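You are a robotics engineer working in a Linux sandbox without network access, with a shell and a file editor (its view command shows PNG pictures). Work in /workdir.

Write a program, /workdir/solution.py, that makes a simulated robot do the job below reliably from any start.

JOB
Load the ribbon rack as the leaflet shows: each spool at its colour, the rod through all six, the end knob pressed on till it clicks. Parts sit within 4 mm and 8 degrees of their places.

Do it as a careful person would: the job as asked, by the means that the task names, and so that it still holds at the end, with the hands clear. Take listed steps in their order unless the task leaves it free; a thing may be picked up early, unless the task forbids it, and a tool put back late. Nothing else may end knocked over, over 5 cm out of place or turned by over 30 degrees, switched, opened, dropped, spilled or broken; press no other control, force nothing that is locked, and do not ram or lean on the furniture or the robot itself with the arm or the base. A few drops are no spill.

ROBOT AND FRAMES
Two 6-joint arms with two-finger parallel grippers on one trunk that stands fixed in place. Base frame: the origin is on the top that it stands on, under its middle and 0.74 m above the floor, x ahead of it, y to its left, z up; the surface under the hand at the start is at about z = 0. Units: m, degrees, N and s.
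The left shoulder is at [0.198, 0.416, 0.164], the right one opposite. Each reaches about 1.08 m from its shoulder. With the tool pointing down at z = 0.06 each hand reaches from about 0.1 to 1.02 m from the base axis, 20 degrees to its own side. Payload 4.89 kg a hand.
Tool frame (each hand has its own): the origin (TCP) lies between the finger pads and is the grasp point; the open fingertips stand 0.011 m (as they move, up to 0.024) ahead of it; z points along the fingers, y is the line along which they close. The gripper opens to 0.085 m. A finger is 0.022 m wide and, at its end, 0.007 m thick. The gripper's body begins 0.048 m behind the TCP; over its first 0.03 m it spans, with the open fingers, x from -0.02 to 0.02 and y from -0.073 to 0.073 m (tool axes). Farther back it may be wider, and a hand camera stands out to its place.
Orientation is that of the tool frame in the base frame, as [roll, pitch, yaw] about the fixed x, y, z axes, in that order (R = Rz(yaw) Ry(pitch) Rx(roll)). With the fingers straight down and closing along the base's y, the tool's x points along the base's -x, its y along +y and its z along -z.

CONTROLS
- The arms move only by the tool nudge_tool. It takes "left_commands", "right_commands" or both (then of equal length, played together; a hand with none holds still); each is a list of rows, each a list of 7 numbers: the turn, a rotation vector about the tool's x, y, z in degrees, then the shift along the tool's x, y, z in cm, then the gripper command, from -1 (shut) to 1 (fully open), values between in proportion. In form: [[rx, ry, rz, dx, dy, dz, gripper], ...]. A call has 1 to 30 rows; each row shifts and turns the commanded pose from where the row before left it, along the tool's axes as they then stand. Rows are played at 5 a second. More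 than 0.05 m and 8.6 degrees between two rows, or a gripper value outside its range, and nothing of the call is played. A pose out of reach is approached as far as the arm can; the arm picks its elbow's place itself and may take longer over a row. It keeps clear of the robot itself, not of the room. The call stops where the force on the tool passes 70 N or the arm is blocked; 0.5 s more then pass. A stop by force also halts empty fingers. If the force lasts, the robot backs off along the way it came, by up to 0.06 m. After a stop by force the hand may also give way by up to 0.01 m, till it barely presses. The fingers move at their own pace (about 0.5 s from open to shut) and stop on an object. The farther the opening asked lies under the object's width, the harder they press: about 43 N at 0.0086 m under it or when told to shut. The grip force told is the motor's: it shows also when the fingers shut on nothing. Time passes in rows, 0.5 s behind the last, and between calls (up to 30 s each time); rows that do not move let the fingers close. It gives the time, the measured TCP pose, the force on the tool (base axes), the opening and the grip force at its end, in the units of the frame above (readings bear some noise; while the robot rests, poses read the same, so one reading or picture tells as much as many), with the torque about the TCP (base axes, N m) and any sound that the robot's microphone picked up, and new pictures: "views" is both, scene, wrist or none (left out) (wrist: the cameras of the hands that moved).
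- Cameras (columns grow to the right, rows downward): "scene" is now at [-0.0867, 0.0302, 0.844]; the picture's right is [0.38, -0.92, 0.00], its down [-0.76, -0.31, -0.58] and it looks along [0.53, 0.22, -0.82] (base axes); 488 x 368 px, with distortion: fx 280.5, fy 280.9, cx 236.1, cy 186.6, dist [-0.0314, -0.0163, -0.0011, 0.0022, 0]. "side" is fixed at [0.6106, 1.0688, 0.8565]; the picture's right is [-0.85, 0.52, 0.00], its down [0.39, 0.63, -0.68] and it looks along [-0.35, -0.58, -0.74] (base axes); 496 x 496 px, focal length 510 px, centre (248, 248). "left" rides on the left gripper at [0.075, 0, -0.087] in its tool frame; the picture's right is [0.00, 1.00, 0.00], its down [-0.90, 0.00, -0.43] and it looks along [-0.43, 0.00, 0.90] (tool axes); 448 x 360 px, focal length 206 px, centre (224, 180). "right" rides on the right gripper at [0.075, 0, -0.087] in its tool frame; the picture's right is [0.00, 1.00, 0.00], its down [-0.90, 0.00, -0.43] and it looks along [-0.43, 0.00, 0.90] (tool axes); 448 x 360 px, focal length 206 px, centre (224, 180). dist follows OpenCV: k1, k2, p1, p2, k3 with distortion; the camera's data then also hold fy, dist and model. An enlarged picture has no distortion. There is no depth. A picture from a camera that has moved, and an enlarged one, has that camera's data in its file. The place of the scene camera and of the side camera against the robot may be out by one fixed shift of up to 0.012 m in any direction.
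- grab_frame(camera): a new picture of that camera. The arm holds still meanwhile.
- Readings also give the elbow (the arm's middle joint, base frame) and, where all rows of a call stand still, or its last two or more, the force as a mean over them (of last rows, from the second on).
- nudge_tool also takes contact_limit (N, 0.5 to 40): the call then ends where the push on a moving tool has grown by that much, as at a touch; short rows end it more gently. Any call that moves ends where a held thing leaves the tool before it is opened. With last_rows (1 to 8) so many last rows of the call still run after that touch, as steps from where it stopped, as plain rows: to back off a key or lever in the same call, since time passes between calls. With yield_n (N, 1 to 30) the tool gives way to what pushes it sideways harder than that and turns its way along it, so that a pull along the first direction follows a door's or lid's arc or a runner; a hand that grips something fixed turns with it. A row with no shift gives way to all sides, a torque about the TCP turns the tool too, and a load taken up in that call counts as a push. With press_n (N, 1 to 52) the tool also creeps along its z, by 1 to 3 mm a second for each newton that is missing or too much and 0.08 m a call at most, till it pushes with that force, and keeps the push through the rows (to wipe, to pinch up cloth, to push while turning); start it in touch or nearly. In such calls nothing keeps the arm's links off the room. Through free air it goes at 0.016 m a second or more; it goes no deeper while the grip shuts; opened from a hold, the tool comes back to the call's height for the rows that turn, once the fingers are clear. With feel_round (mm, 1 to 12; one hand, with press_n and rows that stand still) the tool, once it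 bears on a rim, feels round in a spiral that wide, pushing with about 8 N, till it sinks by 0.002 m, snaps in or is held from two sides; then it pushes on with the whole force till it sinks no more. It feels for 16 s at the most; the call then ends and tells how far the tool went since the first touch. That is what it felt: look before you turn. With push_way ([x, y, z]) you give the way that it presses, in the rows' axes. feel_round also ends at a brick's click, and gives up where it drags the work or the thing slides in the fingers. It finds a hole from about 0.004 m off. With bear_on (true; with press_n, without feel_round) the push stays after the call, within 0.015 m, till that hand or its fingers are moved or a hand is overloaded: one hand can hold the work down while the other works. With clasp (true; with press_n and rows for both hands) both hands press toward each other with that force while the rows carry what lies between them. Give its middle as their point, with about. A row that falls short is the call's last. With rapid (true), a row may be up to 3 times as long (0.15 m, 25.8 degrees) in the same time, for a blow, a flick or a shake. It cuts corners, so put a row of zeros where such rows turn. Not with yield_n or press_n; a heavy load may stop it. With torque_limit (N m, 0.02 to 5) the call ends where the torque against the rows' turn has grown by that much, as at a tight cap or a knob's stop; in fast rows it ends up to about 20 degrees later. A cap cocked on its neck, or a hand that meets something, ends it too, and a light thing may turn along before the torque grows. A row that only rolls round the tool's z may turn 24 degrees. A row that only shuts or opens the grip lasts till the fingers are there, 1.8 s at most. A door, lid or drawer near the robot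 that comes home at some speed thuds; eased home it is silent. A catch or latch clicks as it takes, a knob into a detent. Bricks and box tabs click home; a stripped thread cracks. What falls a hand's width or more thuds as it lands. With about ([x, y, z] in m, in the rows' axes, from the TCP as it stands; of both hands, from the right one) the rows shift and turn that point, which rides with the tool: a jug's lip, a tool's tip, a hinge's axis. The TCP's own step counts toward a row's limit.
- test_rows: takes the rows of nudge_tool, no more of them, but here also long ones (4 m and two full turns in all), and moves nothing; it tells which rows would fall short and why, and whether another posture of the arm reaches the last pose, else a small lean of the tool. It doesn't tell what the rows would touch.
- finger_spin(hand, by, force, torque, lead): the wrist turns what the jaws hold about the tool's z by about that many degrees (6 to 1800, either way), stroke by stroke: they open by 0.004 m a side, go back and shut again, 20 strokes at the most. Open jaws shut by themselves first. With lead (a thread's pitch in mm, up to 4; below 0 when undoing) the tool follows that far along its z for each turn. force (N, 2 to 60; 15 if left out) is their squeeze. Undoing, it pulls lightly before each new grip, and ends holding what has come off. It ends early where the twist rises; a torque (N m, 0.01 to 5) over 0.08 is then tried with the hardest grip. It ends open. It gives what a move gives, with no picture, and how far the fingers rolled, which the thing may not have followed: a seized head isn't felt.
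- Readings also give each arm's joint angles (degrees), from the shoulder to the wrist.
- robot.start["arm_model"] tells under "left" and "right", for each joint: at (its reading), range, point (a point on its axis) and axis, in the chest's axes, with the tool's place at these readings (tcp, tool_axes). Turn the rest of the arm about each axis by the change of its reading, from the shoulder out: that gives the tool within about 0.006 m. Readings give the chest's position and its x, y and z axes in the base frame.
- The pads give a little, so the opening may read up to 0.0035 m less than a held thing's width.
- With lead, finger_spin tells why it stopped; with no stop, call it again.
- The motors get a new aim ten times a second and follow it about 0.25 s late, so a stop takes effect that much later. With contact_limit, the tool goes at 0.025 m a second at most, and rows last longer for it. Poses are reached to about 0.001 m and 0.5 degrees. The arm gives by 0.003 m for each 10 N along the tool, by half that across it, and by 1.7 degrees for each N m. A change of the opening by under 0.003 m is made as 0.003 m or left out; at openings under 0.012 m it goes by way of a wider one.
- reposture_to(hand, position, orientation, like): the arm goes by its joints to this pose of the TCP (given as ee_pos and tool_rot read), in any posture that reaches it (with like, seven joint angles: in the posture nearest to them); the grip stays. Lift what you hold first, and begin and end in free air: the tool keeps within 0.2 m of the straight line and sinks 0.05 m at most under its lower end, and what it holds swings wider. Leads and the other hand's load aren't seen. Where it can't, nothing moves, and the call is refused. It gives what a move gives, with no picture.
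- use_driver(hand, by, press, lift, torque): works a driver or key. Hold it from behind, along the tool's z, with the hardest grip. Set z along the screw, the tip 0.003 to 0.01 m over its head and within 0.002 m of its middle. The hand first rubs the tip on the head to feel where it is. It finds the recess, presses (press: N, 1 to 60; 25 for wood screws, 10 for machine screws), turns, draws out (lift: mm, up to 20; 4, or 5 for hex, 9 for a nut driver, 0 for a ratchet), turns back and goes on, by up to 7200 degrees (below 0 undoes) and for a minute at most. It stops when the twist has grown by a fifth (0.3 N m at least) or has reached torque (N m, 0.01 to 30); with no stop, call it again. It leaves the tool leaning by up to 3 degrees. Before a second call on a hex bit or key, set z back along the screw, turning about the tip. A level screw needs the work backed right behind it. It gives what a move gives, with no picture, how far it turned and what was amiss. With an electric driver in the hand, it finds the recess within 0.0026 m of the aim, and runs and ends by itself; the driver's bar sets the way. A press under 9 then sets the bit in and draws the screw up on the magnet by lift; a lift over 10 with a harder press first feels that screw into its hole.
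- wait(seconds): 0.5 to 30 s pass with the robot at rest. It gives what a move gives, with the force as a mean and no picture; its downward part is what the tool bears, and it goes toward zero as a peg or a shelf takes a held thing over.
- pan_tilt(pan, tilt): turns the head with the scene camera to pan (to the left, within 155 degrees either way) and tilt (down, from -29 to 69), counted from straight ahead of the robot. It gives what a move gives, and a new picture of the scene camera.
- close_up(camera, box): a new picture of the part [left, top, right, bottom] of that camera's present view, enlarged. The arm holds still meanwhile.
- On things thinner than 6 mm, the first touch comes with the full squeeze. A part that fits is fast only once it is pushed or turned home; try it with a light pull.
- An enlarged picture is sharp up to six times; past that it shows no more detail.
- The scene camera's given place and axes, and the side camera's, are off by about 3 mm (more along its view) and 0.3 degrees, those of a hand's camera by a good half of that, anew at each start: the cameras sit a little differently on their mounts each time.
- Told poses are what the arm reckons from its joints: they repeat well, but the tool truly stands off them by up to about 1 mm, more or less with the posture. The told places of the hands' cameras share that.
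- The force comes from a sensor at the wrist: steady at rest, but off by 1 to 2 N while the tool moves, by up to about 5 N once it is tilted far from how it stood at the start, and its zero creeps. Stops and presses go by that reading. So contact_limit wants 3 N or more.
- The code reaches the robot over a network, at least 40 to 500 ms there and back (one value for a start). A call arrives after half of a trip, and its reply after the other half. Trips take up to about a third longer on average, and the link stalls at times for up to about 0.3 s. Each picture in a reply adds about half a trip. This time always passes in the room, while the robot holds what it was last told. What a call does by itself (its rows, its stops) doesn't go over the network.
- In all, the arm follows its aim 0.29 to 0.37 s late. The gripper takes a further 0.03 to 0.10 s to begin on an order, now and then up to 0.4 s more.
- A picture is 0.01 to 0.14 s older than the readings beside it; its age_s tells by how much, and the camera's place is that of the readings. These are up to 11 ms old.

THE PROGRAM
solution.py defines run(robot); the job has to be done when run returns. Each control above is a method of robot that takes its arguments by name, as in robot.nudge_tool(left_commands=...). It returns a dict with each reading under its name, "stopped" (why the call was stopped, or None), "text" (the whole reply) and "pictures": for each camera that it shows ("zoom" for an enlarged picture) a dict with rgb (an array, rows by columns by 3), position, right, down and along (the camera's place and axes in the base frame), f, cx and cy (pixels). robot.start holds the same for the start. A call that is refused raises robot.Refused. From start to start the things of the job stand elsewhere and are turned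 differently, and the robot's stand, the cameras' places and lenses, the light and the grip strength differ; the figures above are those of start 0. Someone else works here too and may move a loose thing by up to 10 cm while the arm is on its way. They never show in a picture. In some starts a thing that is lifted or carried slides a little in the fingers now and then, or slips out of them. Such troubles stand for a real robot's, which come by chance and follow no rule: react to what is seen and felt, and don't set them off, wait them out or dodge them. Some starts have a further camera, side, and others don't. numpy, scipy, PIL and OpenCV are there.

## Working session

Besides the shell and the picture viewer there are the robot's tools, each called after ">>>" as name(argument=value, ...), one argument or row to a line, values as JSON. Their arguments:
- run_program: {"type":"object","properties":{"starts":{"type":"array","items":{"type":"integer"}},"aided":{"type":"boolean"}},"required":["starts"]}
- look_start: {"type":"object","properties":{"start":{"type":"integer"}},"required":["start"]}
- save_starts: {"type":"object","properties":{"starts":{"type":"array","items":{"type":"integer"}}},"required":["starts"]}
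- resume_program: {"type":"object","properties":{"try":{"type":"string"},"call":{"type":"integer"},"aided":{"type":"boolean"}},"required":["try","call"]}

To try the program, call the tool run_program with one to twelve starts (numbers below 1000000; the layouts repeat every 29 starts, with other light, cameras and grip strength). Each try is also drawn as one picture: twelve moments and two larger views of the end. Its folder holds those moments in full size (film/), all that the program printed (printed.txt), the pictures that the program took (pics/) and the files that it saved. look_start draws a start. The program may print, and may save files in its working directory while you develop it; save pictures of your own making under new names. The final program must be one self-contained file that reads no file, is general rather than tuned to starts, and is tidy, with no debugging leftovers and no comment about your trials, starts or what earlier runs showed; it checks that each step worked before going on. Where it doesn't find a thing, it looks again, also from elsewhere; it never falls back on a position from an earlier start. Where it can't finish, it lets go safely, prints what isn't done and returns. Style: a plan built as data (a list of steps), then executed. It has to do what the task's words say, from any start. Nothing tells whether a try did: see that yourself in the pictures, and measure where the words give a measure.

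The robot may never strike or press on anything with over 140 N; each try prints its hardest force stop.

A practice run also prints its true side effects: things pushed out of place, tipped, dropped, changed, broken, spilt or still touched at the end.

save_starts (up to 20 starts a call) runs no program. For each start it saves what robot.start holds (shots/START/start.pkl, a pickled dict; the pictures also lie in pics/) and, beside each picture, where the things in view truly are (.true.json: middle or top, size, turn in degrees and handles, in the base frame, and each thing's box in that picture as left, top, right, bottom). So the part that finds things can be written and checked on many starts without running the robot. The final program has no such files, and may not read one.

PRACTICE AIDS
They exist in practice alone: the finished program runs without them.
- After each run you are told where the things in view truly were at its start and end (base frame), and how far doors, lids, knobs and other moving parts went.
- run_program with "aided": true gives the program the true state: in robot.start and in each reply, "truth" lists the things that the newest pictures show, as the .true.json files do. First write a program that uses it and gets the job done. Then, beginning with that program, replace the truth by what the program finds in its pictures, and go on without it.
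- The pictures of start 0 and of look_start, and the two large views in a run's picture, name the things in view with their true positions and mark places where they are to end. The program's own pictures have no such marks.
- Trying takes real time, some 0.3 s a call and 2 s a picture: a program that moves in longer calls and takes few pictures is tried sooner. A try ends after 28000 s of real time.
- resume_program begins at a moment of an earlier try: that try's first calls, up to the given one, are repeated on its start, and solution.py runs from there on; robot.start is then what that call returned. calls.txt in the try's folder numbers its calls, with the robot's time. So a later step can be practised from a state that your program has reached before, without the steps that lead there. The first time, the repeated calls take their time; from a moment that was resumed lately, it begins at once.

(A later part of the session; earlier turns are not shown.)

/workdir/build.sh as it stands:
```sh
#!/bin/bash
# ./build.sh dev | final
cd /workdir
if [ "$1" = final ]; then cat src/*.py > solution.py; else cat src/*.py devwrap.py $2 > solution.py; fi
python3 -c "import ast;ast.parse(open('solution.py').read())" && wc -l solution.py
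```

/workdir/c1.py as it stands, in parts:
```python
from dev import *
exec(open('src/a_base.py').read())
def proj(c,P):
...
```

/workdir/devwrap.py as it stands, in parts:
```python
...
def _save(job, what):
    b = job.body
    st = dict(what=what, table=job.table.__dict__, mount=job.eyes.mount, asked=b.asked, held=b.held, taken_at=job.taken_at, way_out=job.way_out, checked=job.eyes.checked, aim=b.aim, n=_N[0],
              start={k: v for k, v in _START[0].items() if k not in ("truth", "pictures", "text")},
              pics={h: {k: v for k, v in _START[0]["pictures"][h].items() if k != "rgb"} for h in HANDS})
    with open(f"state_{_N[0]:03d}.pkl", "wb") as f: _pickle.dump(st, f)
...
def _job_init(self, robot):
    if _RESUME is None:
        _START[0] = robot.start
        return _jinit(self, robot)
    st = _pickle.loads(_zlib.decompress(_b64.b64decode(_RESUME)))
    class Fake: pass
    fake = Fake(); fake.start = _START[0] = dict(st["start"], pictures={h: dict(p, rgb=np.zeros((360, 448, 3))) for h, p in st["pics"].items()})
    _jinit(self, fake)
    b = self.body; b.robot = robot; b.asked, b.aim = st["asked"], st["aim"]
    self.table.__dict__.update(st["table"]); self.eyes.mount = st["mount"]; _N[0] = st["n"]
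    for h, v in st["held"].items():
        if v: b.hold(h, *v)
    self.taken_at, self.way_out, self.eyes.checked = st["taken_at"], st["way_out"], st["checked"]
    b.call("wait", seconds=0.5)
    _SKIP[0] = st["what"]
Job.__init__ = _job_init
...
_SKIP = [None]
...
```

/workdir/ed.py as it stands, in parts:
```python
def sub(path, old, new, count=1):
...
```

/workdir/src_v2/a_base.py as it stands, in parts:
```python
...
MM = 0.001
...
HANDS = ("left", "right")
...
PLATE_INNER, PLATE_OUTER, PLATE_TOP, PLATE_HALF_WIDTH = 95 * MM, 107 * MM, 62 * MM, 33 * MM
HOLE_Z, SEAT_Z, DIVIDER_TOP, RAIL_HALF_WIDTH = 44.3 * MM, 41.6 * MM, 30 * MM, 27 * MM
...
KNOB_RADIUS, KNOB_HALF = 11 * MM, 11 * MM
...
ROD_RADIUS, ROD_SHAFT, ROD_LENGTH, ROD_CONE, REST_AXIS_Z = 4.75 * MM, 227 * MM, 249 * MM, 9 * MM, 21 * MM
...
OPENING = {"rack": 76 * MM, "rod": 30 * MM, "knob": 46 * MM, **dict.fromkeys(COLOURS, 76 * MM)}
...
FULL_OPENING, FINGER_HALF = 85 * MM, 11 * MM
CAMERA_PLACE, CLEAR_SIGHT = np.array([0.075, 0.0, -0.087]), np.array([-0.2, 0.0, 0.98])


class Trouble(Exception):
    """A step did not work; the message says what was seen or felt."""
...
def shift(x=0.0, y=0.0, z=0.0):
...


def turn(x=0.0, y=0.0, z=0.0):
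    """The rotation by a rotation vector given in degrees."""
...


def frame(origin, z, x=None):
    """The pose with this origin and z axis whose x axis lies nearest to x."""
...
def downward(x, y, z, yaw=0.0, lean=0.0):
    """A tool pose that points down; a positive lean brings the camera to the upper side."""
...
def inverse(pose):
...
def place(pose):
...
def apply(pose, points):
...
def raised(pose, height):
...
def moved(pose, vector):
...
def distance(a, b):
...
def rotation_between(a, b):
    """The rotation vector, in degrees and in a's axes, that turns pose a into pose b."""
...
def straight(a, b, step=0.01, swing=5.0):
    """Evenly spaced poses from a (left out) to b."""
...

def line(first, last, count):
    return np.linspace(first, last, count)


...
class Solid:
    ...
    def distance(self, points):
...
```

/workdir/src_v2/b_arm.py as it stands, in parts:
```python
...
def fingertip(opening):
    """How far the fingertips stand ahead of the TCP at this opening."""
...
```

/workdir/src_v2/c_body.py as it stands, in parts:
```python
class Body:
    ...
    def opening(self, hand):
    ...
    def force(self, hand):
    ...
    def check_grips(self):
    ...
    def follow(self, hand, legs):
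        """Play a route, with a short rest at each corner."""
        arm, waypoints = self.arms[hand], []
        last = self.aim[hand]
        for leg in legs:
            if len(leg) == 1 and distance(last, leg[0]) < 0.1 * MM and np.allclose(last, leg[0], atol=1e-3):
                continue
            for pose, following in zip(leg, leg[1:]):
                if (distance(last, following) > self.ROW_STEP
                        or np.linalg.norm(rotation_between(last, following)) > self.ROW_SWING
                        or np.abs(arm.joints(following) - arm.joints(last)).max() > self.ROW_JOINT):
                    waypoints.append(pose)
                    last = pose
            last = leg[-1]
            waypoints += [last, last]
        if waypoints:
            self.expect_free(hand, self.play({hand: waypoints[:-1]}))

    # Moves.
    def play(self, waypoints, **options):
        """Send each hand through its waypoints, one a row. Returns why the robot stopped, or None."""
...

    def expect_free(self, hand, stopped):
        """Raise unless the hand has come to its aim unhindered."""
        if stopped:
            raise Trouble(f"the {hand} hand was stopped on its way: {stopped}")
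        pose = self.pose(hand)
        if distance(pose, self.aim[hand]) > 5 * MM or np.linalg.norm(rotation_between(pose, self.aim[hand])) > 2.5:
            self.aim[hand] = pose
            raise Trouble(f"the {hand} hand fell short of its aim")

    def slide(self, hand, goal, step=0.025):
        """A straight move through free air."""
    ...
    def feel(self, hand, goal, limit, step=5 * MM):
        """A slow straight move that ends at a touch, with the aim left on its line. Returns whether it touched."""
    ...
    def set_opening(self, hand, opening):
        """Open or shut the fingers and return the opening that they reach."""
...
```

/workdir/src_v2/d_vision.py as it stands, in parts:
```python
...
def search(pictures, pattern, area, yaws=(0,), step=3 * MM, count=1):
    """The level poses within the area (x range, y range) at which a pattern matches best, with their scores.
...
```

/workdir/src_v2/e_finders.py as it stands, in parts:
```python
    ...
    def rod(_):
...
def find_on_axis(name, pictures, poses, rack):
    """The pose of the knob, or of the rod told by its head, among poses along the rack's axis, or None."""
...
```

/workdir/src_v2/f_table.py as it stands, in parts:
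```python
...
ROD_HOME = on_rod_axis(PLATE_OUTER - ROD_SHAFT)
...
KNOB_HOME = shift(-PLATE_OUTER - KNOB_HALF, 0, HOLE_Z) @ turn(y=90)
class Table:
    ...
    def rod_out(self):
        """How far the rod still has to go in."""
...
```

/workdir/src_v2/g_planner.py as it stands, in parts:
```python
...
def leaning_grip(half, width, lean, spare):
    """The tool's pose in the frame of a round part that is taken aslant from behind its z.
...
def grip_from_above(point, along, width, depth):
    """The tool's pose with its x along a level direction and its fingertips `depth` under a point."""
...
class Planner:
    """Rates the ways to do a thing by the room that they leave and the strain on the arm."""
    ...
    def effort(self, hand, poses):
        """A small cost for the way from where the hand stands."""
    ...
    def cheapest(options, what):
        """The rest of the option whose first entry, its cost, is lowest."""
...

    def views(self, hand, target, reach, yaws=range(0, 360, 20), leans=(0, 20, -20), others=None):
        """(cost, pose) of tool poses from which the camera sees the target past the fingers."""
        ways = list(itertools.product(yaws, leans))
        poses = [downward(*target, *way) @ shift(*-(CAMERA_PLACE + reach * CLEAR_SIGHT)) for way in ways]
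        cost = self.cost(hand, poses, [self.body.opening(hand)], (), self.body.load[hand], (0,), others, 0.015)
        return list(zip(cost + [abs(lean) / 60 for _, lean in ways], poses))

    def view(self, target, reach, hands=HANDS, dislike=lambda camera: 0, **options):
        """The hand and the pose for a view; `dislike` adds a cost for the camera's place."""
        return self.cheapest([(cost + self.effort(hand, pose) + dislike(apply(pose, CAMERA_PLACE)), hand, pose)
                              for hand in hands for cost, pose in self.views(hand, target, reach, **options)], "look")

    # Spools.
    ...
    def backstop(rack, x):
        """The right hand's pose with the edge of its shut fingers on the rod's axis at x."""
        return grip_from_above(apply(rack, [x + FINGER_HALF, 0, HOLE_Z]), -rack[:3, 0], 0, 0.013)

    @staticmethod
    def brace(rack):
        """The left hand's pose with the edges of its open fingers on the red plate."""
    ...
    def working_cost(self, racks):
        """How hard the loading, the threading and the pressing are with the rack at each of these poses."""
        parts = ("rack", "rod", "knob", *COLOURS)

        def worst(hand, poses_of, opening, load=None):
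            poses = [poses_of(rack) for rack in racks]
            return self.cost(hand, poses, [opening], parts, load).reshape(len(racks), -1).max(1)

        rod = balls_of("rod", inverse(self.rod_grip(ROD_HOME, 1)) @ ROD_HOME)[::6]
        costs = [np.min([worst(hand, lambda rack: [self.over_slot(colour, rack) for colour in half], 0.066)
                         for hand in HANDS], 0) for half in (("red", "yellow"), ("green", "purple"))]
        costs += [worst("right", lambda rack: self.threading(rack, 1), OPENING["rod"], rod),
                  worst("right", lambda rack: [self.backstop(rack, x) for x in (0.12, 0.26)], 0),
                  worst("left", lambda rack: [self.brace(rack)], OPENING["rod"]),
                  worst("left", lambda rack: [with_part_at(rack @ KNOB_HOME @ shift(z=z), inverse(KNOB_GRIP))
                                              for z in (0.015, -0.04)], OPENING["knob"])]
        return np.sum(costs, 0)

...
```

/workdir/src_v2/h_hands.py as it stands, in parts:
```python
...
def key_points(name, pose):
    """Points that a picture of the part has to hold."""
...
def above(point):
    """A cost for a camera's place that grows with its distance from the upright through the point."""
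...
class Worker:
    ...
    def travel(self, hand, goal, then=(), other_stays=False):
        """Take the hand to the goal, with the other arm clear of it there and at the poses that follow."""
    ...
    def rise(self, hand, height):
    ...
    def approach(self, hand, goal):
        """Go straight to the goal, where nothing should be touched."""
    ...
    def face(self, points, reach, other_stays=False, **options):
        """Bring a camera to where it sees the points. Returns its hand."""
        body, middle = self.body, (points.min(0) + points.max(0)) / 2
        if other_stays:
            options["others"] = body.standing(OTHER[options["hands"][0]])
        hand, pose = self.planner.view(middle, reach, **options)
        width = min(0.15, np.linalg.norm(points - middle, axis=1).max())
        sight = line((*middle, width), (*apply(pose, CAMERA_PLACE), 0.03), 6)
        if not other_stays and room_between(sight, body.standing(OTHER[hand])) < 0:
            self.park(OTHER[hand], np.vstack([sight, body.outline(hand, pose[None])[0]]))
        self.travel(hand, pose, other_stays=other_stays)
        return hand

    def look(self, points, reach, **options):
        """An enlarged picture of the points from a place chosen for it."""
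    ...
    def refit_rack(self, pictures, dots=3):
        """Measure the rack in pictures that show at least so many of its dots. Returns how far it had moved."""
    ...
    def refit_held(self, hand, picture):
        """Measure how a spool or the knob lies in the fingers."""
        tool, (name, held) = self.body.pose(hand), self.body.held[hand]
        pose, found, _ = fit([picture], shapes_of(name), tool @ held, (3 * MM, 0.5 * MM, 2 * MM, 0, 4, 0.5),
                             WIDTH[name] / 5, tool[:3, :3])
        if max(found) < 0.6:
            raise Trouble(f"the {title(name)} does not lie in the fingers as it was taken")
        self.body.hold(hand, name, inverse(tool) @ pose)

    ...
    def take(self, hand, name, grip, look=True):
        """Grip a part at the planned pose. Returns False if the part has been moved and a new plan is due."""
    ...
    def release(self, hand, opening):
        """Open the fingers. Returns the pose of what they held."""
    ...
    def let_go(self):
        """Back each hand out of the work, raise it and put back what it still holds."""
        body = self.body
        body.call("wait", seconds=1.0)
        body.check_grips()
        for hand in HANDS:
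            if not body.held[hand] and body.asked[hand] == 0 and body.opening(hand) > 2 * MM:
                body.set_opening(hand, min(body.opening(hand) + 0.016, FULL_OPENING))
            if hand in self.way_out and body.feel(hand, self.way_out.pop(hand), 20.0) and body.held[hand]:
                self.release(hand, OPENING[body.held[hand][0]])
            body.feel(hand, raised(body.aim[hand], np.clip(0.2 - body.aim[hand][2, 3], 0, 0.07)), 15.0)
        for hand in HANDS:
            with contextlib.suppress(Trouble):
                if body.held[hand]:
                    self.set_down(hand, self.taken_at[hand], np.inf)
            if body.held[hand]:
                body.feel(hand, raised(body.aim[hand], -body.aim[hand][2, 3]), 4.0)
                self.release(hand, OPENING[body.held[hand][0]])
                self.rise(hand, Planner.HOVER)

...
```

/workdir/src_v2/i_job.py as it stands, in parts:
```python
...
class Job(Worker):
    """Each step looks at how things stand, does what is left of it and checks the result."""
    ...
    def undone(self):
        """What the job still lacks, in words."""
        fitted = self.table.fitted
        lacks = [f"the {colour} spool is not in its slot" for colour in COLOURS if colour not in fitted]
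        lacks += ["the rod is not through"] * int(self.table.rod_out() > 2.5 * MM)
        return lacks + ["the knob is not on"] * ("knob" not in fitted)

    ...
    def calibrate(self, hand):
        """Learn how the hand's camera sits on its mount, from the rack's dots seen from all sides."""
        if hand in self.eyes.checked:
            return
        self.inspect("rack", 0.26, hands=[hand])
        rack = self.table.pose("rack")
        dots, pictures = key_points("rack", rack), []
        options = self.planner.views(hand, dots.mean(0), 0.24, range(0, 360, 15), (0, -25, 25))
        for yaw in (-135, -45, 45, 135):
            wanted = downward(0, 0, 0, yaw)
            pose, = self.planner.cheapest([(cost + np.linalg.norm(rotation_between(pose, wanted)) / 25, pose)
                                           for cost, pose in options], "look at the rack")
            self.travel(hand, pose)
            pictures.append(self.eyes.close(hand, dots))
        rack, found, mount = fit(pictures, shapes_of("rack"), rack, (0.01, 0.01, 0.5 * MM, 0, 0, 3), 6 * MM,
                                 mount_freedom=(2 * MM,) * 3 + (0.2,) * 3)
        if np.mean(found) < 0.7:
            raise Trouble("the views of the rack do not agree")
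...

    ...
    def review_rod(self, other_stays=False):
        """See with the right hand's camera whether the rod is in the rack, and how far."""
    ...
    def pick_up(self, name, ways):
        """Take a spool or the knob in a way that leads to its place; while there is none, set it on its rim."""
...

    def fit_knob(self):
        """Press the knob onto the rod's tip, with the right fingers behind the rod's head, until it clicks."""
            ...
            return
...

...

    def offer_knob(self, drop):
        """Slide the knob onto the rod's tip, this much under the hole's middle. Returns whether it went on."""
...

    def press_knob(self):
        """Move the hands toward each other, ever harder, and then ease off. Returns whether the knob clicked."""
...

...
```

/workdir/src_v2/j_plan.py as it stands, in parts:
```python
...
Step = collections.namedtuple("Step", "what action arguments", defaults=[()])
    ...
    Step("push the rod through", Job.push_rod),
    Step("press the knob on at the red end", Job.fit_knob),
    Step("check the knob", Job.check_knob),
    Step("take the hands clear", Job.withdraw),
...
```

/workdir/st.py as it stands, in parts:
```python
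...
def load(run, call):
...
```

View /workdir/v/a.png

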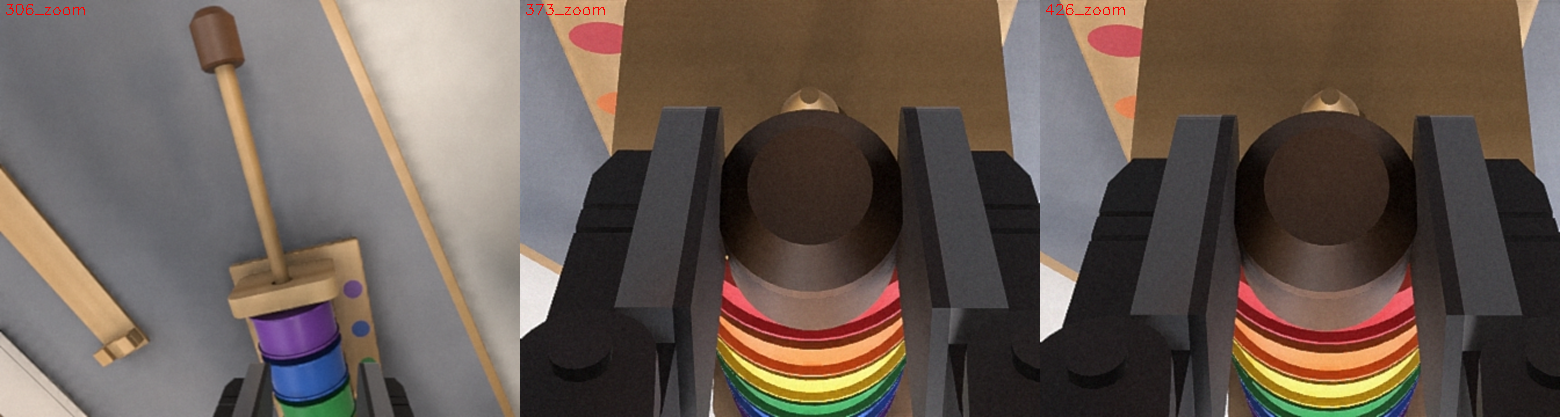

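```bash
cd /workdir && python3 - <<'E'
from ed import sub
# views: hidden points
sub("src/a_base.py", """CAMERA_PLACE, CLEAR_SIGHT = np.array([0.075, 0.0, -0.087]), np.array([-0.2, 0.0, 0.98])
""", """CAMERA_PLACE, CLEAR_SIGHT = np.array([0.075, 0.0, -0.087]), np.array([-0.2, 0.0, 0.98])
CLEAR_SLOPES = np.array([(-0.55, -0.9), (0.25, 0.9)])
""")
sub("src/g_planner.py", '''    def views(self, hand, target, reach, yaws=range(0, 360, 20), leans=(0, 20, -20), others=None):
        """(cost, pose) of tool poses from which the camera sees the target past the fingers."""
        ways = list(itertools.product(yaws, leans))
        poses = [downward(*target, *way) @ shift(*-(CAMERA_PLACE + reach * CLEAR_SIGHT)) for way in ways]
        cost = self.cost(hand, poses, [self.body.opening(hand)], (), self.body.load[hand], (0,), others, 0.015)
        return list(zip(cost + [abs(lean) / 60 for _, lean in ways], poses))

    def view(self, target, reach, hands=HANDS, dislike=lambda camera: 0, **options):
        """The hand and the pose for a view; `dislike` adds a cost for the camera's place."""
        return self.cheapest([(cost + self.effort(hand, pose) + dislike(apply(pose, CAMERA_PLACE)), hand, pose)
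                              for hand in hands for cost, pose in self.views(hand, target, reach, **options)], "look")
''', '''    def views(self, hand, points, reach, yaws=range(0, 360, 20), leans=(0, 20, -20), others=None):
        """(cost, pose) of tool poses from which the camera sees the points past the fingers."""
        ways = list(itertools.product(yaws, leans))
        poses = [downward(*middle_of(points), *way) @ shift(*-(CAMERA_PLACE + reach * CLEAR_SIGHT)) for way in ways]
        cost = self.cost(hand, poses, [self.body.opening(hand)], (), self.body.load[hand], (0,), others, 0.015)
        sights = np.array([apply(inverse(pose), points) for pose in poses]) - CAMERA_PLACE
        slopes = sights[..., :2] / sights[..., 2:]
        hidden = np.abs(slopes - slopes.clip(*CLEAR_SLOPES)).max((1, 2))
        return list(zip(cost + 5 * hidden + [abs(lean) / 60 for _, lean in ways], poses))

    def view(self, points, reach, hands=HANDS, dislike=lambda camera: 0, **options):
        """The hand and the pose for a view; `dislike` adds a cost for the camera's place."""
        return self.cheapest([(cost + self.effort(hand, pose) + dislike(apply(pose, CAMERA_PLACE)), hand, pose)
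                              for hand in hands for cost, pose in self.views(hand, points, reach, **options)], "look")
''')
sub("src/a_base.py", '''def line(first, last, count):''', '''def middle_of(points):
    return (points.min(0) + points.max(0)) / 2


def line(first, last, count):''')
sub("src/h_hands.py", "body, middle = self.body, (points.min(0) + points.max(0)) / 2", "body, middle = self.body, middle_of(points)")
sub("src/h_hands.py", "hand, pose = self.planner.view(middle, reach, **options)", "hand, pose = self.planner.view(points, reach, **options)")
sub("src/i_job.py", "options = self.planner.views(hand, dots.mean(0), 0.24, range(0, 360, 15), (0, -25, 25))", "options = self.planner.views(hand, dots, 0.24, range(0, 360, 15), (0, -25, 25))")
sub("src/h_hands.py", "        if max(found) < 0.6:\n", "        if max(found) < (0.4 if name == \"knob\" else 0.6):\n")
# re-anchoring
sub("src/c_body.py", '''        """Play a route, with a short rest at each corner."""
        arm, waypoints = self.arms[hand], []
        last = self.aim[hand]
''', '''        """Play a route, with a short rest at each corner. Rows add up, so the aim is then set by the reading."""
        arm, waypoints = self.arms[hand], []
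        start = last = self.aim[hand]
''')
sub("src/c_body.py", '''            self.expect_free(hand, self.play({hand: waypoints[:-1]}))
''', '''            self.expect_free(hand, self.play({hand: waypoints[:-1]}), 5 * MM + 0.015 * distance(start, last))
            pose = self.pose(hand)
            self.aim[hand] = pose @ turn(*rotation_between(pose, last) * 0.6)
''')
sub("src/c_body.py", '''    def expect_free(self, hand, stopped):''', '''    def expect_free(self, hand, stopped, slack=5 * MM):''')
sub("src/c_body.py", "if distance(pose, self.aim[hand]) > 5 * MM or", "if distance(pose, self.aim[hand]) > slack or")
sub("src/h_hands.py", '''        body.check_grips()
        for hand in HANDS:
            if not body.held''', '''        with contextlib.suppress(Trouble):
            body.check_grips()
        for hand in HANDS:
            if not body.held''')

# the knob
s = open("src/i_job.py").read()
a = s.index("    def fit_knob(self):"); b = s.index("    def offer_knob(self, drop):"); c = s.index("    def press_knob(self):")
new1 = '''    def start_knob(self):
        """Slide the knob onto the rod's tip and press it on for as long as it stays put in the fingers."""
        body, table = self.body, self.table
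        if "knob" in table.fitted:
            return
        self.pick_up("knob", self.planner.knob_grips)
        self.back_rod()
        body.clicked = False
        if not any(self.offer_knob(drop) for drop in (0, 1.5 * MM, -1.5 * MM)):
            raise Trouble("the knob does not go onto the rod")
        self.squeeze(3.5 * MM)
        table.fitted["knob"] = KNOB_HOME
        self.release("left", OPENING["knob"])
        self.back_away("left")

    def back_away(self, hand):
        self.body.slide(hand, self.way_out.pop(hand), 8 * MM)
        self.rise(hand, Planner.HOVER)

    def set_behind(self, hand, x, gap):
        """Set the edge of the shut fingers behind the end of the rod or of the knob, which lies at x in the rack."""
        rack, body = self.table.pose("rack"), self.body
        behind = self.planner.backstop(rack, x + math.copysign(0.012, x))
        body.set_opening(hand, 0.0)
        self.travel(hand, raised(behind, Planner.HOVER), [behind], other_stays=bool(self.way_out))
        self.approach(hand, behind)
        self.way_out[hand] = behind
        body.feel(hand, self.planner.backstop(rack, x + math.copysign(gap, x)), 4.0, 2 * MM)

    def back_rod(self):
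        """Set the right fingers behind the rod's head, unless they are there."""
        if "right" in self.way_out:
            return
        self.body.set_opening("right", OPENING["rod"])
        self.review_rod()
        if self.table.rod_out() > 4 * MM:
            raise Trouble("the rod has slid back")
        self.set_behind("right", place(ROD_HOME)[0] + ROD_LENGTH, 0.5 * MM)

'''
new2 = '''    def squeeze(self, travel):
        """Move the hands toward each other until the knob clicks, it takes too much force or they close in so far."""
        body, along = self.body, self.table.pose("rack")[:3, 0]
        eased, unloaded, apart = dict(body.aim), body.force("left"), distance(*map(body.pose, HANDS))
        for _ in range(25):
            if (body.clicked or (unloaded - body.force("left")) @ along > self.MOST_PRESS
                    or apart - distance(*map(body.pose, HANDS)) > travel):
                break
            if body.play({hand: [moved(body.aim[hand], step * along)]
                          for hand, step in (("left", 1.2 * MM), ("right", -0.8 * MM))}):
                break
        body.play({hand: straight(body.aim[hand], eased[hand], 3 * MM) for hand in HANDS})

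    def press_knob(self):
        """Unless the knob has clicked, press it home with the edge of the shut left fingers."""
        if not self.body.clicked:
            self.back_rod()
            knob = self.review_knob(hands=["left"], other_stays=True)
            self.set_behind("left", place(knob)[0] - KNOB_HALF, 0.0)
            self.squeeze(0.012)
            self.back_away("left")
        if "right" in self.way_out:
            self.back_away("right")
        if not self.body.clicked:
            raise Trouble("the knob does not click")

    def review_knob(self, **options):
        """See that the knob sits on the rod. Returns its pose in the rack's frame."""
        table = self.table
        rack = table.pose("rack")
        picture = self.look(np.vstack([key_points("knob", rack @ KNOB_HOME), key_points("rack", rack)[:4]]), 0.22,
                            dislike=above(apply(rack, [-PLATE_OUTER - 0.02, -0.03, 0])), **options)
        self.refit_rack([picture])
        rack = table.pose("rack")
        knob = find_on_axis("knob", [picture], [rack @ KNOB_HOME @ shift(z=-z) for z in (0, 6 * MM)], rack)
        if knob is None:
            if not self.body.clicked:
                table.fitted.pop("knob")
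            raise Trouble("the knob is not to be seen on the rod")
        return inverse(rack) @ knob

    def check_knob(self):
        if distance(self.review_knob(), KNOB_HOME) > 4 * MM:
            raise Trouble("the knob does not sit against the red plate")
'''
s = s[:a] + new1 + s[b:c] + new2
open("src/i_job.py", "w").write(s)
sub("src/i_job.py", '''        return lacks + ["the knob is not on"] * ("knob" not in fitted)''', '''        return lacks + ["the knob has not clicked onto the rod"] * ("knob" not in fitted or not self.body.clicked)''')
sub("src/g_planner.py", '''        """The right hand's pose with the edge of its shut fingers on the rod's axis at x."""
        return grip_from_above(apply(rack, [x + FINGER_HALF, 0, HOLE_Z]), -rack[:3, 0], 0, 0.013)
''', '''        """The tool's pose with the edge of its shut fingers on the rod's axis at x, facing the rack."""
        side = math.copysign(1, x)
        return grip_from_above(apply(rack, [x + side * FINGER_HALF, 0, HOLE_Z]), -side * rack[:3, 0], 0, 0.013)
''')
sub("src/g_planner.py", '''worst("left", lambda rack: [self.brace(rack)], OPENING["rod"]),''', '''worst("left", lambda rack: [self.brace(rack), self.backstop(rack, -0.145)], OPENING["rod"]),''')
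sub("src/j_plan.py", '''    Step("press the knob on at the red end", Job.fit_knob),
''', '''    Step("set the knob on the rod at the red end", Job.start_knob),
    Step("press the knob till it clicks", Job.press_knob),
''')
E
sed -i 's/"checked"\]$/"checked"]; b.clicked = st.get("clicked", False)/; s/checked=job.eyes.checked,/checked=job.eyes.checked, clicked=b.clicked,/' devwrap.py; grep -n clicked devwrap.py | cut -c1-160; cat resume.sh
```

```text
51:    st = dict(what=what, table=job.table.__dict__, mount=job.eyes.mount, asked=b.asked, held=b.held, taken_at=job.taken_at, way_out=job.way_out, checked=job.
69:    self.taken_at, self.way_out, self.eyes.checked = st["taken_at"], st["way_out"], st["checked"]; b.clicked = st.get("clicked", False)
#!/bin/bash
# ./resume.sh RUN CALL [extra.py]: dev build that restores the state saved at that call
cd /workdir; ./build.sh dev $3
python3 -c "
import zlib,base64
print('_RESUME = %r' % base64.b64encode(zlib.compress(open('runs/$1/state_%03d.pkl' % $2,'rb').read())).decode())" >> solution.py
```

```bash
cd /workdir && sed -i 's/_SKIP\[0\] = st\["what"\]/_SKIP[0] = {"press the knob on at the red end": "set the knob on the rod at the red end"}.get(st["what"], st["what"])/' devwrap.py && cat > x_hang.py <<'E'

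_squeeze = Job.squeeze
def _sq(self, travel):
    if travel < 0.01: return
    return _squeeze(self, travel)
Job.squeeze = _sq
E
./resume.sh 016_start85 300 x_hang.py
```

```text
2035 solution.py
```

>>> resume_program(
  try="016_start85",
  call=300,
  aided=true,
)

```text
start 85: the program ran to its end; ended at 909 s after 134 calls; force stops 0; side effects: none; picture: runs/017_start85/film.png
truly, at the start (base frame, m): ribbon rack middle [0.379, -0.237, 0.04], turned -169.0 degrees; red ribbon spool middle [0.331, -0.603, 0.022], turned -128.0 degrees; orange ribbon spool middle [0.379, -0.024, 0.022], turned -90.0 degrees; yellow ribbon spool middle [0.202, -0.502, 0.02], turned 159.0 degrees; green ribbon spool middle [0.209, 0.082, 0.022], turned 169.0 degrees; blue ribbon spool middle [0.398, 0.093, 0.022], turned 18.0 degrees; purple ribbon spool middle [0.295, -0.058, 0.022], turned 72.0 degrees; spool rod middle [0.457, -0.446, 0.03], turned -180.0 degrees; rod end knob middle [0.422, -0.087, 0.02], turned 35.0 degrees; rod rest middle [0.456, -0.443, 0.02], turned -90.0 degrees; storage label middle [0.267, 0.225, 0.075], turned -90.0 degrees; ribbon rack leaflet middle [0.629, -0.242, 0.142], turned -90.0 degrees; label feeder middle [0.293, 0.225, 0.038], turned -90.0 degrees; grey work board middle [0.47, -0.243, 0.005], turned -90.0 degrees
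truly, at the end (base frame, m): ribbon rack middle [0.327, -0.254, 0.04], turned -77.0 degrees; red ribbon spool middle [0.315, -0.173, 0.051], turned -167.0 degrees; orange ribbon spool middle [0.322, -0.205, 0.051], turned 13.0 degrees; yellow ribbon spool middle [0.329, -0.236, 0.051], turned 12.0 degrees; green ribbon spool middle [0.336, -0.267, 0.051], turned 12.0 degrees; blue ribbon spool middle [0.343, -0.298, 0.051], turned 12.0 degrees; purple ribbon spool middle [0.35, -0.33, 0.051], turned 12.0 degrees; spool rod middle [0.333, -0.257, 0.053], turned -168.0 degrees; rod end knob middle [0.305, -0.121, 0.02], turned 9.0 degrees; ribbon rack leaflet middle [0.629, -0.242, 0.142], turned -90.0 degrees; carton leaflet middle [0.516, 0.54, 0.133], turned -90.0 degrees; grey work board middle [0.47, -0.243, 0.005], turned -90.0 degrees; liner box middle [0.317, 0.45, 0.02], turned -2.0 degrees; rod rest middle [0.456, -0.443, 0.02], turned -90.0 degrees
Could not press the knob till it clicks: the knob is not to be seen on the rod.
Could not set the knob on the rod at the red end: no hand has room to stand the knob on its rim.
Could not set the knob on the rod at the red end: no hand has room to stand the knob on its rim.
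Could not set the knob on the rod at the red end: no hand has room to stand the knob on its rim.
Could not set the knob on the rod at the red end: no hand has room to stand the knob on its rim.
Not done: the knob has not clicked onto the rod.
```

```bash
cd /workdir && head -60 runs/017_start85/log.txt | cut -c1-200; grep -A3 'locate knob' runs/017_start85/log.txt | grep locate | cut -c1-200; ls runs/017_start85/pics | grep png | head -12 | tr '\n' ' '
```

```text
  #301 t=611.1 wait {'seconds': 0.5}   
== set the knob on the rod at the red end (call 301, cpu 1)
  #302 t=612.5   left x1 at [417.7, 58.5, 360.0] miss [-1.0, 0.5, -0.7] 0.22deg F [-0.2, 0.8, -0.5] w 46.4  
  #303 t=615.8   right x11 at [553.0, -547.3, 360.5] miss [0.3, 2.6, -0.2] 0.43deg F [-0.6, -0.5, -0.4] w 46.0  
  #304 t=621.7   left x24 at [421.9, -99.6, 120.0] miss [-1.0, 0.8, -0.4] 0.41deg F [-0.7, 4.4, -1.2] w 46.4  
  #305 t=None close_up {'camera': 'left', 'box': [179, 215, 268, 287]}   
    locate knob: [421.4, -87.0, 20.0] z[0.0, -0.0, -1.0] yaw 0.0 ERR [-0.6, -0.0, 0.0] true yaw 35.0 tilt 0
  #306 t=624.2  {'cl': 5.0} left x5 at [423.7, -100.2, 95.3] miss [0.8, 0.3, -0.1] 0.34deg F [-0.6, 4.3, -1.3] w 46.4  
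  #307 t=627.5  {'cl': 5.0} left x12 at [423.3, -100.1, 35.1] miss [0.4, 0.4, -0.3] 0.34deg F [-0.7, 4.5, -0.8] w 46.4  
  #308 t=628.9   left x1 at [423.4, -100.0, 35.2] miss [0.5, 0.5, -0.2] 0.34deg F [-0.7, 4.3, -1.1] w 22.0  
  #309 t=630.3   left x2 at [423.4, -100.0, 65.1] miss [0.5, 0.5, -0.3] 0.38deg F [-0.7, 4.3, -1.7] w 22.0  
  #310 t=631.6   right x1 at [554.1, -547.5, 360.3] miss [1.1, -0.2, -0.2] 0.17deg F [-0.6, -0.3, -0.8] w 30.0  
  #311 t=635.4   left x14 at [500.5, 164.1, 359.9] miss [0.4, 0.9, -0.8] 0.32deg F [0.2, 0.2, -0.7] w 22.0  
  #312 t=638.6   right x11 at [333.9, -296.4, 190.2] miss [-1.0, -0.3, -0.4] 0.32deg F [-0.7, -0.5, -0.9] w 30.0  
  #313 t=None close_up {'camera': 'right', 'box': [112, 32, 307, 188]}   
    fit [331.6, -252.3, 9.0] z[0.0, 0.0, 1.0] yaw -77.4 moved [0.1, -0.2, 0.0] found [1.0, 1.0, 1.0, 1.0]
    fit [305.5, -135.5, 53.2] z[-0.218, 0.976, 0.0] yaw -77.4 moved [-0.1, -0.3, -0.1] found [0.96]
    fit [305.5, -135.5, 53.2] z[-0.218, 0.976, 0.0] yaw -77.4 moved [-2.2, 9.5, -0.1] found [0.96]
    fit [308.7, -150.3, 53.3] z[-0.218, 0.976, 0.0] yaw -77.4 moved [-1.2, 4.4, -0.0] found [0.11]
    fit [312.0, -164.5, 53.3] z[-0.218, 0.976, 0.0] yaw -77.4 moved [0.0, 0.0, 0.0] found [0.0]
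  #314 t=640.5   right x1 at [334.1, -296.7, 190.2] miss [0.2, -0.3, 0.0] 0.13deg F [-0.6, -0.4, -0.9] w 0.0  
  #315 t=646.3   right x24 at [365.8, -401.4, 148.3] miss [1.0, -0.7, -1.2] 0.48deg F [-0.7, -0.2, -0.6] w 0.0  
  #316 t=650.7  {'cl': 5.0} right x17 at [365.4, -400.3, 65.4] miss [0.6, 0.4, 0.9] 0.13deg F [-0.7, -0.5, -0.3] w 0.0  
  #317 t=652.9  {'cl': 4.0} right x6 at [362.8, -389.4, 65.3] miss [0.5, 0.0, 0.8] 0.13deg F [-0.6, -1.1, -1.0] w 0.0  
  #318 t=656.8   left x14 at [309.3, -222.0, 170.3] miss [0.3, -1.2, 1.5] 0.46deg F [0.3, 1.0, -0.7] w 22.0  
  #319 t=None close_up {'camera': 'left', 'box': [166, 82, 284, 176]}   
    fit [331.6, -251.9, 9.0] z[0.0, 0.0, 1.0] yaw -77.4 moved [-0.1, 0.4, 0.0] found [1.0, 1.0, 1.0, 1.0]
  #320 t=661.4   left x15 at [296.6, -92.4, 95.7] miss [0.1, 0.2, -0.7] 0.15deg F [1.1, -2.3, -1.8] w 22.0  
  #321 t=None close_up {'camera': 'left', 'box': [177, 178, 276, 257]}   
    fit [298.5, -106.3, 83.4] z[0.222, -0.972, 0.075] yaw 13.3 moved [-0.9, 1.1, 0.7] found [0.88]
  #322 t=664.0  {'cl': 5.0} left x6 at [298.1, -94.6, 67.5] miss [0.5, -0.0, 0.9] 0.26deg F [1.3, -1.7, -1.2] w 22.0  
  #323 t=665.5  {'cl': 5.0} left x3 at [299.9, -106.4, 67.1] miss [-0.4, -0.1, 0.5] 0.26deg F [1.0, -1.3, -1.6] w 22.0  
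  #324 t=666.8  {'cl': 5.0} left x1 at [300.9, -106.7, 66.8] miss [0.4, -0.4, 0.5] 0.26deg F [1.0, -1.4, -1.5] w 22.0  
  #325 t=667.9  {'cl': 5.0} left x1 at [299.8, -106.5, 67.0] miss [-0.2, -0.5, 0.8] 0.26deg F [1.2, -1.9, -1.7] w 22.0  
  #326 t=669.1  {'cl': 5.0} left x1 at [299.7, -106.4, 65.8] miss [-0.5, -0.5, -0.2] 0.26deg F [0.9, -1.6, -1.6] w 22.0  
  #327 t=671.5  {'cl': 4.0} left x9 at [302.7, -117.3, 66.2] miss [-1.4, 6.2, 0.2] 0.26deg F [0.9, -1.6, -1.6] w 22.0 STOP touch 
  #328 t=672.9   left x1 at [302.8, -117.3, 66.3] miss [0.0, 0.0, 0.3] 0.26deg F [1.0, -1.5, -1.9] w 46.0  
  #329 t=674.4   left x3 at [297.8, -94.6, 67.3] miss [0.2, -0.0, 0.7] 0.26deg F [1.2, -1.8, -1.9] w 46.0  
  #330 t=676.4   left x5 at [297.3, -94.3, 152.3] miss [-0.3, 0.3, 0.7] 0.26deg F [1.1, -1.5, -2.0] w 46.0  
== press the knob till it clicks (call 330, cpu 1)
  #331 t=678.7   left x6 at [310.3, -226.7, 171.3] miss [-0.5, 0.5, 0.3] 0.14deg F [0.2, 1.3, -0.8] w 46.0  
  #332 t=None close_up {'camera': 'left', 'box': [142, 28, 346, 192]}   
    fit [331.8, -251.8, 9.0] z[0.0, 0.0, 1.0] yaw -77.4 moved [0.2, 0.1, 0.0] found [1.0, 1.0, 1.0, 1.0]
    fit [303.0, -132.2, 53.3] z[0.219, -0.976, 0.0] yaw -77.4 moved [-3.0, 4.5, -0.0] found [0.14]
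    fit [301.4, -125.9, 53.2] z[0.219, -0.976, 0.0] yaw -77.4 moved [-3.2, 4.9, -0.1] found [0.39]
!! TROUBLE the knob is not to be seen on the rod
== let go (call 332, cpu 1)
  #333 t=681.2 wait {'seconds': 1.0}   
  #334 t=683.3  {'cl': 15.0} left x6 at [310.8, -226.4, 200.2] miss [0.5, 0.3, 0.2] 0.08deg F [0.1, 0.6, -0.6] w 46.0  
  #335 t=684.9  {'cl': 20.0} right x3 at [365.5, -400.4, 65.4] miss [0.7, 0.3, 0.9] 0.13deg F [-0.1, -0.3, -1.0] w 0.0  
  #336 t=688.9  {'cl': 15.0} right x15 at [365.1, -400.2, 136.0] miss [0.3, 0.5, 1.5] 0.22deg F [-0.8, -0.6, -1.1] w 0.0  
== take the hands clear (call 336, cpu 1)
  #337 t=692.0   left x10 at [418.1, 58.2, 361.2] miss [-0.6, 0.2, 0.5] 0.18deg F [-0.1, 0.3, -1.0] w 46.0  
  #338 t=693.4   left x1 at [418.1, 57.9, 361.2] miss [0.0, -0.3, 0.0] 0.18deg F [0.1, 0.3, -1.0] w 84.8  
  #339 t=696.1   right x9 at [366.7, -285.6, 376.5] miss [0.5, 0.5, 1.2] 0.41deg F [-0.3, -0.6, -0.9] w 0.0  
  #340 t=697.9   right x1 at [366.5, -285.6, 376.6] miss [-0.2, 0.0, 0.1] 0.24deg F [-0.4, -0.5, -0.9] w 85.3  
== find the board (call 340, cpu 1)
== find the rack (call 340, cpu 1)
  #341 t=700.9   right x10 at [330.9, -440.5, 353.5] miss [-0.1, -0.5, 0.3] 0.20deg F [-0.8, -0.4, -0.7] w 85.3  
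  #342 t=None close_up {'camera': 'right', 'box': [81, 0, 366, 229]}   
    locate knob: [421.4, -87.0, 20.0] z[0.0, -0.0, -1.0] yaw 0.0 ERR [-0.6, -0.0, 0.0] true yaw 35.0 tilt 0
    locate knob: [303.2, -118.9, 20.0] z[0.0, -0.0, -1.0] yaw 0.0 ERR [-1.8, 2.1, 0.0] true yaw 9.0 tilt 90
    locate knob: [303.6, -119.7, 20.0] z[-0.159, 0.987, 0.0] yaw 99.1 ERR [-1.4, 1.3, 0.0] true yaw 9.0 tilt 90
    locate knob: [303.8, -120.3, 20.0] z[0.0, -0.0, -1.0] yaw 0.0 ERR [-1.2, 0.7, 0.0] true yaw 9.0 tilt 90
    locate knob: [303.5, -120.0, 20.0] z[-0.162, 0.987, 0.0] yaw 99.3 ERR [-1.5, 1.0, 0.0] true yaw 9.0 tilt 90
    locate knob: [304.0, -120.2, 20.0] z[0.0, -0.0, -1.0] yaw 0.0 ERR [-1.0, 0.8, 0.0] true yaw 9.0 tilt 90
    locate knob: [303.6, -119.8, 20.0] z[-0.159, 0.987, 0.0] yaw 99.2 ERR [-1.4, 1.2, 0.0] true yaw 9.0 tilt 90
    locate knob: [304.0, -119.7, 20.0] z[0.0, -0.0, -1.0] yaw 0.0 ERR [-1.0, 1.3, 0.0] true yaw 9.0 tilt 90
    locate knob: [303.3, -120.0, 20.0] z[-0.159, 0.987, 0.0] yaw 99.2 ERR [-1.7, 1.0, 0.0] true yaw 9.0 tilt 90
346_zoom.png 352_zoom.png 360_zoom.png 367_zoom.png 369_zoom.png 380_zoom.png 391_zoom.png 393_zoom.png 395_zoom.png 397_zoom.png 399_zoom.png 401_zoom.png 
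```

```bash
cd /workdir && cat > pr.py <<'E'
import re, glob, sys, numpy as np
for run in sorted(r for p in sys.argv[1:] for r in glob.glob(f'runs/{p}*')):
    rows = []; out = []
    for l in open(run + '/log.txt'):
        m = re.search(r'left x1 at (\[.*?\]) miss .*? F (\[.*?\]) w ([\d.]+) right x1 at (\[.*?\]) miss .*? F (\[.*?\]) w', l)
        if m:
            a, fa, b, fb = (np.array(eval(m[i])) for i in (1, 2, 4, 5))
            u = (a - b) / np.linalg.norm(a - b)
            rows.append((np.linalg.norm(a - b), (fa - fb) @ u / 2, 'snap' in l))
        elif rows:
            out.append(' '.join(f"{f:.0f}N/{rows[0][0]-g:.1f}{'*' if s else ''}" for g, f, s in rows[:13])); rows = []
    for o in out: print(run[5:], o)
E
python3 pr.py 013 014 016
```

```text
013_start24 3N/0.0 5N/0.2 9N/0.7 12N/1.7*
013_start5 4N/0.0 6N/0.0 10N/0.8 10N/0.9 13N/1.6*
014_start31 2N/0.0 4N/2.3 5N/2.4 6N/4.1 8N/4.4 8N/5.6*
014_start33 5N/0.0 8N/0.3 12N/0.5 14N/1.0 15N/1.7*
014_start35 7N/0.0 10N/0.0 13N/0.3 15N/0.6 18N/0.9 20N/1.5 20N/2.5 22N/4.3*
014_start37 4N/0.0 6N/0.1 8N/0.5 11N/1.7*
014_start38 6N/0.0 6N/-0.1 10N/0.3 12N/0.9 17N/1.2 17N/1.9*
014_start39 4N/0.0 6N/0.2 7N/0.3 12N/0.4 15N/0.6 16N/0.7 19N/1.7*
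014_start41 6N/0.0 10N/0.3 11N/0.5 14N/1.4*
014_start42 5N/0.0 6N/0.1 10N/1.1 10N/1.1 14N/2.0*
014_start43 6N/0.0 10N/0.3 12N/0.6 15N/0.9 16N/1.3*
014_start44 5N/0.0 7N/0.1 10N/0.3 12N/1.7*
016_start58 2N/0.0 3N/0.7 4N/0.8 8N/1.4 10N/1.5 13N/1.6 16N/1.8 17N/2.0 20N/2.2 24N/3.6*
016_start59 4N/0.0 6N/0.5 8N/1.3*
016_start65 7N/0.0 9N/0.2 12N/0.3 15N/1.4*
016_start74 3N/0.0 5N/0.6 7N/1.3 11N/2.4 12N/2.6 15N/2.8*
016_start75 3N/0.0 5N/0.9 8N/1.1 9N/1.5 11N/2.8*
016_start77 5N/0.0 6N/0.2 10N/0.5 12N/1.5 13N/2.8*
016_start78 3N/0.0 4N/0.9 7N/1.7 10N/1.7 13N/2.0 15N/2.3 18N/3.2*
016_start79 3N/0.0 3N/0.0 6N/0.9 9N/1.3 12N/1.8*
016_start81 4N/0.0 6N/0.1 9N/0.5 11N/0.7 13N/1.9 15N/2.4 18N/2.7 19N/3.5 22N/4.8*
016_start83 1N/0.0 1N/2.3 4N/2.6 7N/2.9 10N/3.3 13N/3.4 14N/4.5 16N/6.6 18N/6.8 20N/7.7 21N/9.4*
016_start84 4N/0.0 7N/0.4 9N/0.6 12N/1.0 14N/1.5 17N/1.9 17N/3.1*
016_start85 4N/0.0 6N/0.1 9N/0.4 13N/0.7 15N/1.0 16N/2.8 18N/2.9 17N/6.3 20N/6.4 23N/6.7 28N/6.8 29N/6.8 34N/7.0
016_start85 0N/0.0 4N/0.4 4N/2.7 7N/3.1 10N/3.2 15N/3.4 16N/3.5 20N/3.7 23N/3.8 26N/4.0 31N/4.4 34N/4.5 38N/4.6
016_start85 3N/0.0 4N/0.1 9N/0.3 11N/0.4 15N/0.5 19N/0.7 23N/1.0 27N/1.3 28N/1.3 33N/1.5 35N/1.5 40N/1.7 42N/2.1
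016_start85 4N/0.0 7N/0.3 9N/0.7 13N/1.0 15N/1.4 16N/2.9 18N/3.4 20N/4.4 21N/5.6*
```

```bash
cd /workdir && cat > x_slip.py <<'E'

def run(robot):
    job = Job(robot); body, table = job.body, job.table
    _SKIP[0] = None
    for lean, spare, side in ((55, 6*MM, 0), (0, 7*MM, 0), (30, 7*MM, 0), (55, 12*MM, 0), (0, 13*MM, 0), (0, 7*MM, 8*MM)):
        pose = table.pose("knob")
        def g(spin):
            if lean: return pose @ turn(z=spin) @ leaning_grip(KNOB_HALF, 0.022, lean, spare)
            return pose @ turn(z=spin) @ shift(side, 0, KNOB_HALF - spare - fingertip(0.022))
        grips = np.array([g(s) for s in range(0, 360, 12)])
        cost = job.planner.cost("left", grips, [0.022, 0.046], ["knob"]) + job.planner.effort("left", grips)
        if not job.take("left", "knob", grips[cost.argmin()]):
            print("moved"); continue
        z0 = body.pose("left")[2, 3]; f0 = body.force("left"); out = []; aim0 = body.aim["left"]
        for i in range(16):
            body.play({"left": [raised(body.aim["left"], -1.2 * MM)]})
            f = (body.force("left") - f0)[2]; dz = (z0 - body.pose("left")[2, 3]) / MM
            out.append(f"{f:.0f}/{dz:.1f}")
            if f > 45 or dz > spare / MM - 1.5: break
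        print(lean, spare, side, "grip", body.reading["left_grasp_force"], body.opening("left"), " ".join(out))
        body.play({"left": straight(body.aim["left"], raised(aim0, -dz * MM), 3 * MM)})
        job.release("left", 0.046); table.loose["knob"] = pose
        job.rise("left", 0.085)
E
./resume.sh 016_start85 300 x_slip.py
```

```text
2052 solution.py
```

>>> resume_program(
  try="016_start85",
  call=300,
)

```text
start 85: the program ran to its end; ended at 792 s after 118 calls; force stops 0; side effects: none; picture: runs/018_start85/film.png
truly, at the start (base frame, m): ribbon rack middle [0.379, -0.237, 0.04], turned -169.0 degrees; red ribbon spool middle [0.331, -0.603, 0.022], turned -128.0 degrees; orange ribbon spool middle [0.379, -0.024, 0.022], turned -90.0 degrees; yellow ribbon spool middle [0.202, -0.502, 0.02], turned 159.0 degrees; green ribbon spool middle [0.209, 0.082, 0.022], turned 169.0 degrees; blue ribbon spool middle [0.398, 0.093, 0.022], turned 18.0 degrees; purple ribbon spool middle [0.295, -0.058, 0.022], turned 72.0 degrees; spool rod middle [0.457, -0.446, 0.03], turned -180.0 degrees; rod end knob middle [0.422, -0.087, 0.02], turned 35.0 degrees; rod rest middle [0.456, -0.443, 0.02], turned -90.0 degrees; storage label middle [0.267, 0.225, 0.075], turned -90.0 degrees; ribbon rack leaflet middle [0.629, -0.242, 0.142], turned -90.0 degrees; label feeder middle [0.293, 0.225, 0.038], turned -90.0 degrees; grey work board middle [0.47, -0.243, 0.005], turned -90.0 degrees
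truly, at the end (base frame, m): ribbon rack middle [0.327, -0.254, 0.04], turned -77.0 degrees; red ribbon spool middle [0.315, -0.173, 0.051], turned -167.0 degrees; orange ribbon spool middle [0.322, -0.205, 0.051], turned 13.0 degrees; yellow ribbon spool middle [0.329, -0.235, 0.051], turned 12.0 degrees; green ribbon spool middle [0.336, -0.267, 0.051], turned 13.0 degrees; blue ribbon spool middle [0.343, -0.298, 0.051], turned 12.0 degrees; purple ribbon spool middle [0.35, -0.329, 0.051], turned 12.0 degrees; spool rod middle [0.333, -0.256, 0.053], turned -167.0 degrees; rod end knob middle [0.42, -0.084, 0.02], turned 37.0 degrees; grey work board middle [0.47, -0.243, 0.005], turned -90.0 degrees; ribbon rack leaflet middle [0.629, -0.242, 0.142], turned -90.0 degrees; label feeder middle [0.293, 0.225, 0.038], turned -90.0 degrees; storage label middle [0.267, 0.225, 0.075], turned -90.0 degrees; rod rest middle [0.456, -0.443, 0.02], turned -90.0 degrees
55 0.006 0 grip 31.5 0.022 2/0.2 6/0.4 8/0.6 11/0.7 13/1.1 13/2.6 13/3.0 13/4.6
0 0.007 0 grip 31.9 0.022 2/0.1 5/0.2 10/0.5 7/1.5 11/2.1 10/3.5 10/4.4 11/5.1 10/6.0
30 0.007 0 grip 31.6 0.0212 3/0.1 6/0.3 7/0.5 11/0.9 13/1.3 15/1.7 15/2.1 16/3.2 18/3.9 20/5.1 20/5.7
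55 0.012 0 grip 31.5 0.022 2/0.2 7/0.2 9/0.5 12/0.6 17/0.8 18/1.8 17/2.9 18/3.4 21/3.9 22/4.1 23/4.9 12/10.5
0 0.013000000000000001 0 grip 31.6 0.022 3/0.0 6/0.1 10/0.1 12/0.2 14/0.2 16/0.2 18/0.2 24/0.3 25/0.3 29/0.3 31/0.3 33/0.3 36/0.4 39/0.5 40/1.0 43/1.0
0 0.007 0.008 grip 31.9 0.0216 2/0.1 5/0.3 12/1.3 7/2.0 9/3.0 9/3.8 10/4.8 7/6.1
```

```bash
cd /workdir && sed -i 's/for lean, spare, side in (.*):$/for lean, spare, side in [(55, s * MM, 0) for s in (10, 11, 12, 13, 14, 15, 16, 17)] + [(0, s * MM, 0) for s in (9, 11, 12, 15, 17)]:/; s/if f > 45 or dz > spare \/ MM - 1.5: break/if f > 45 or dz > 5: break/' x_slip.py && ./resume.sh 016_start85 300 x_slip.py
```

```text
2052 solution.py
```

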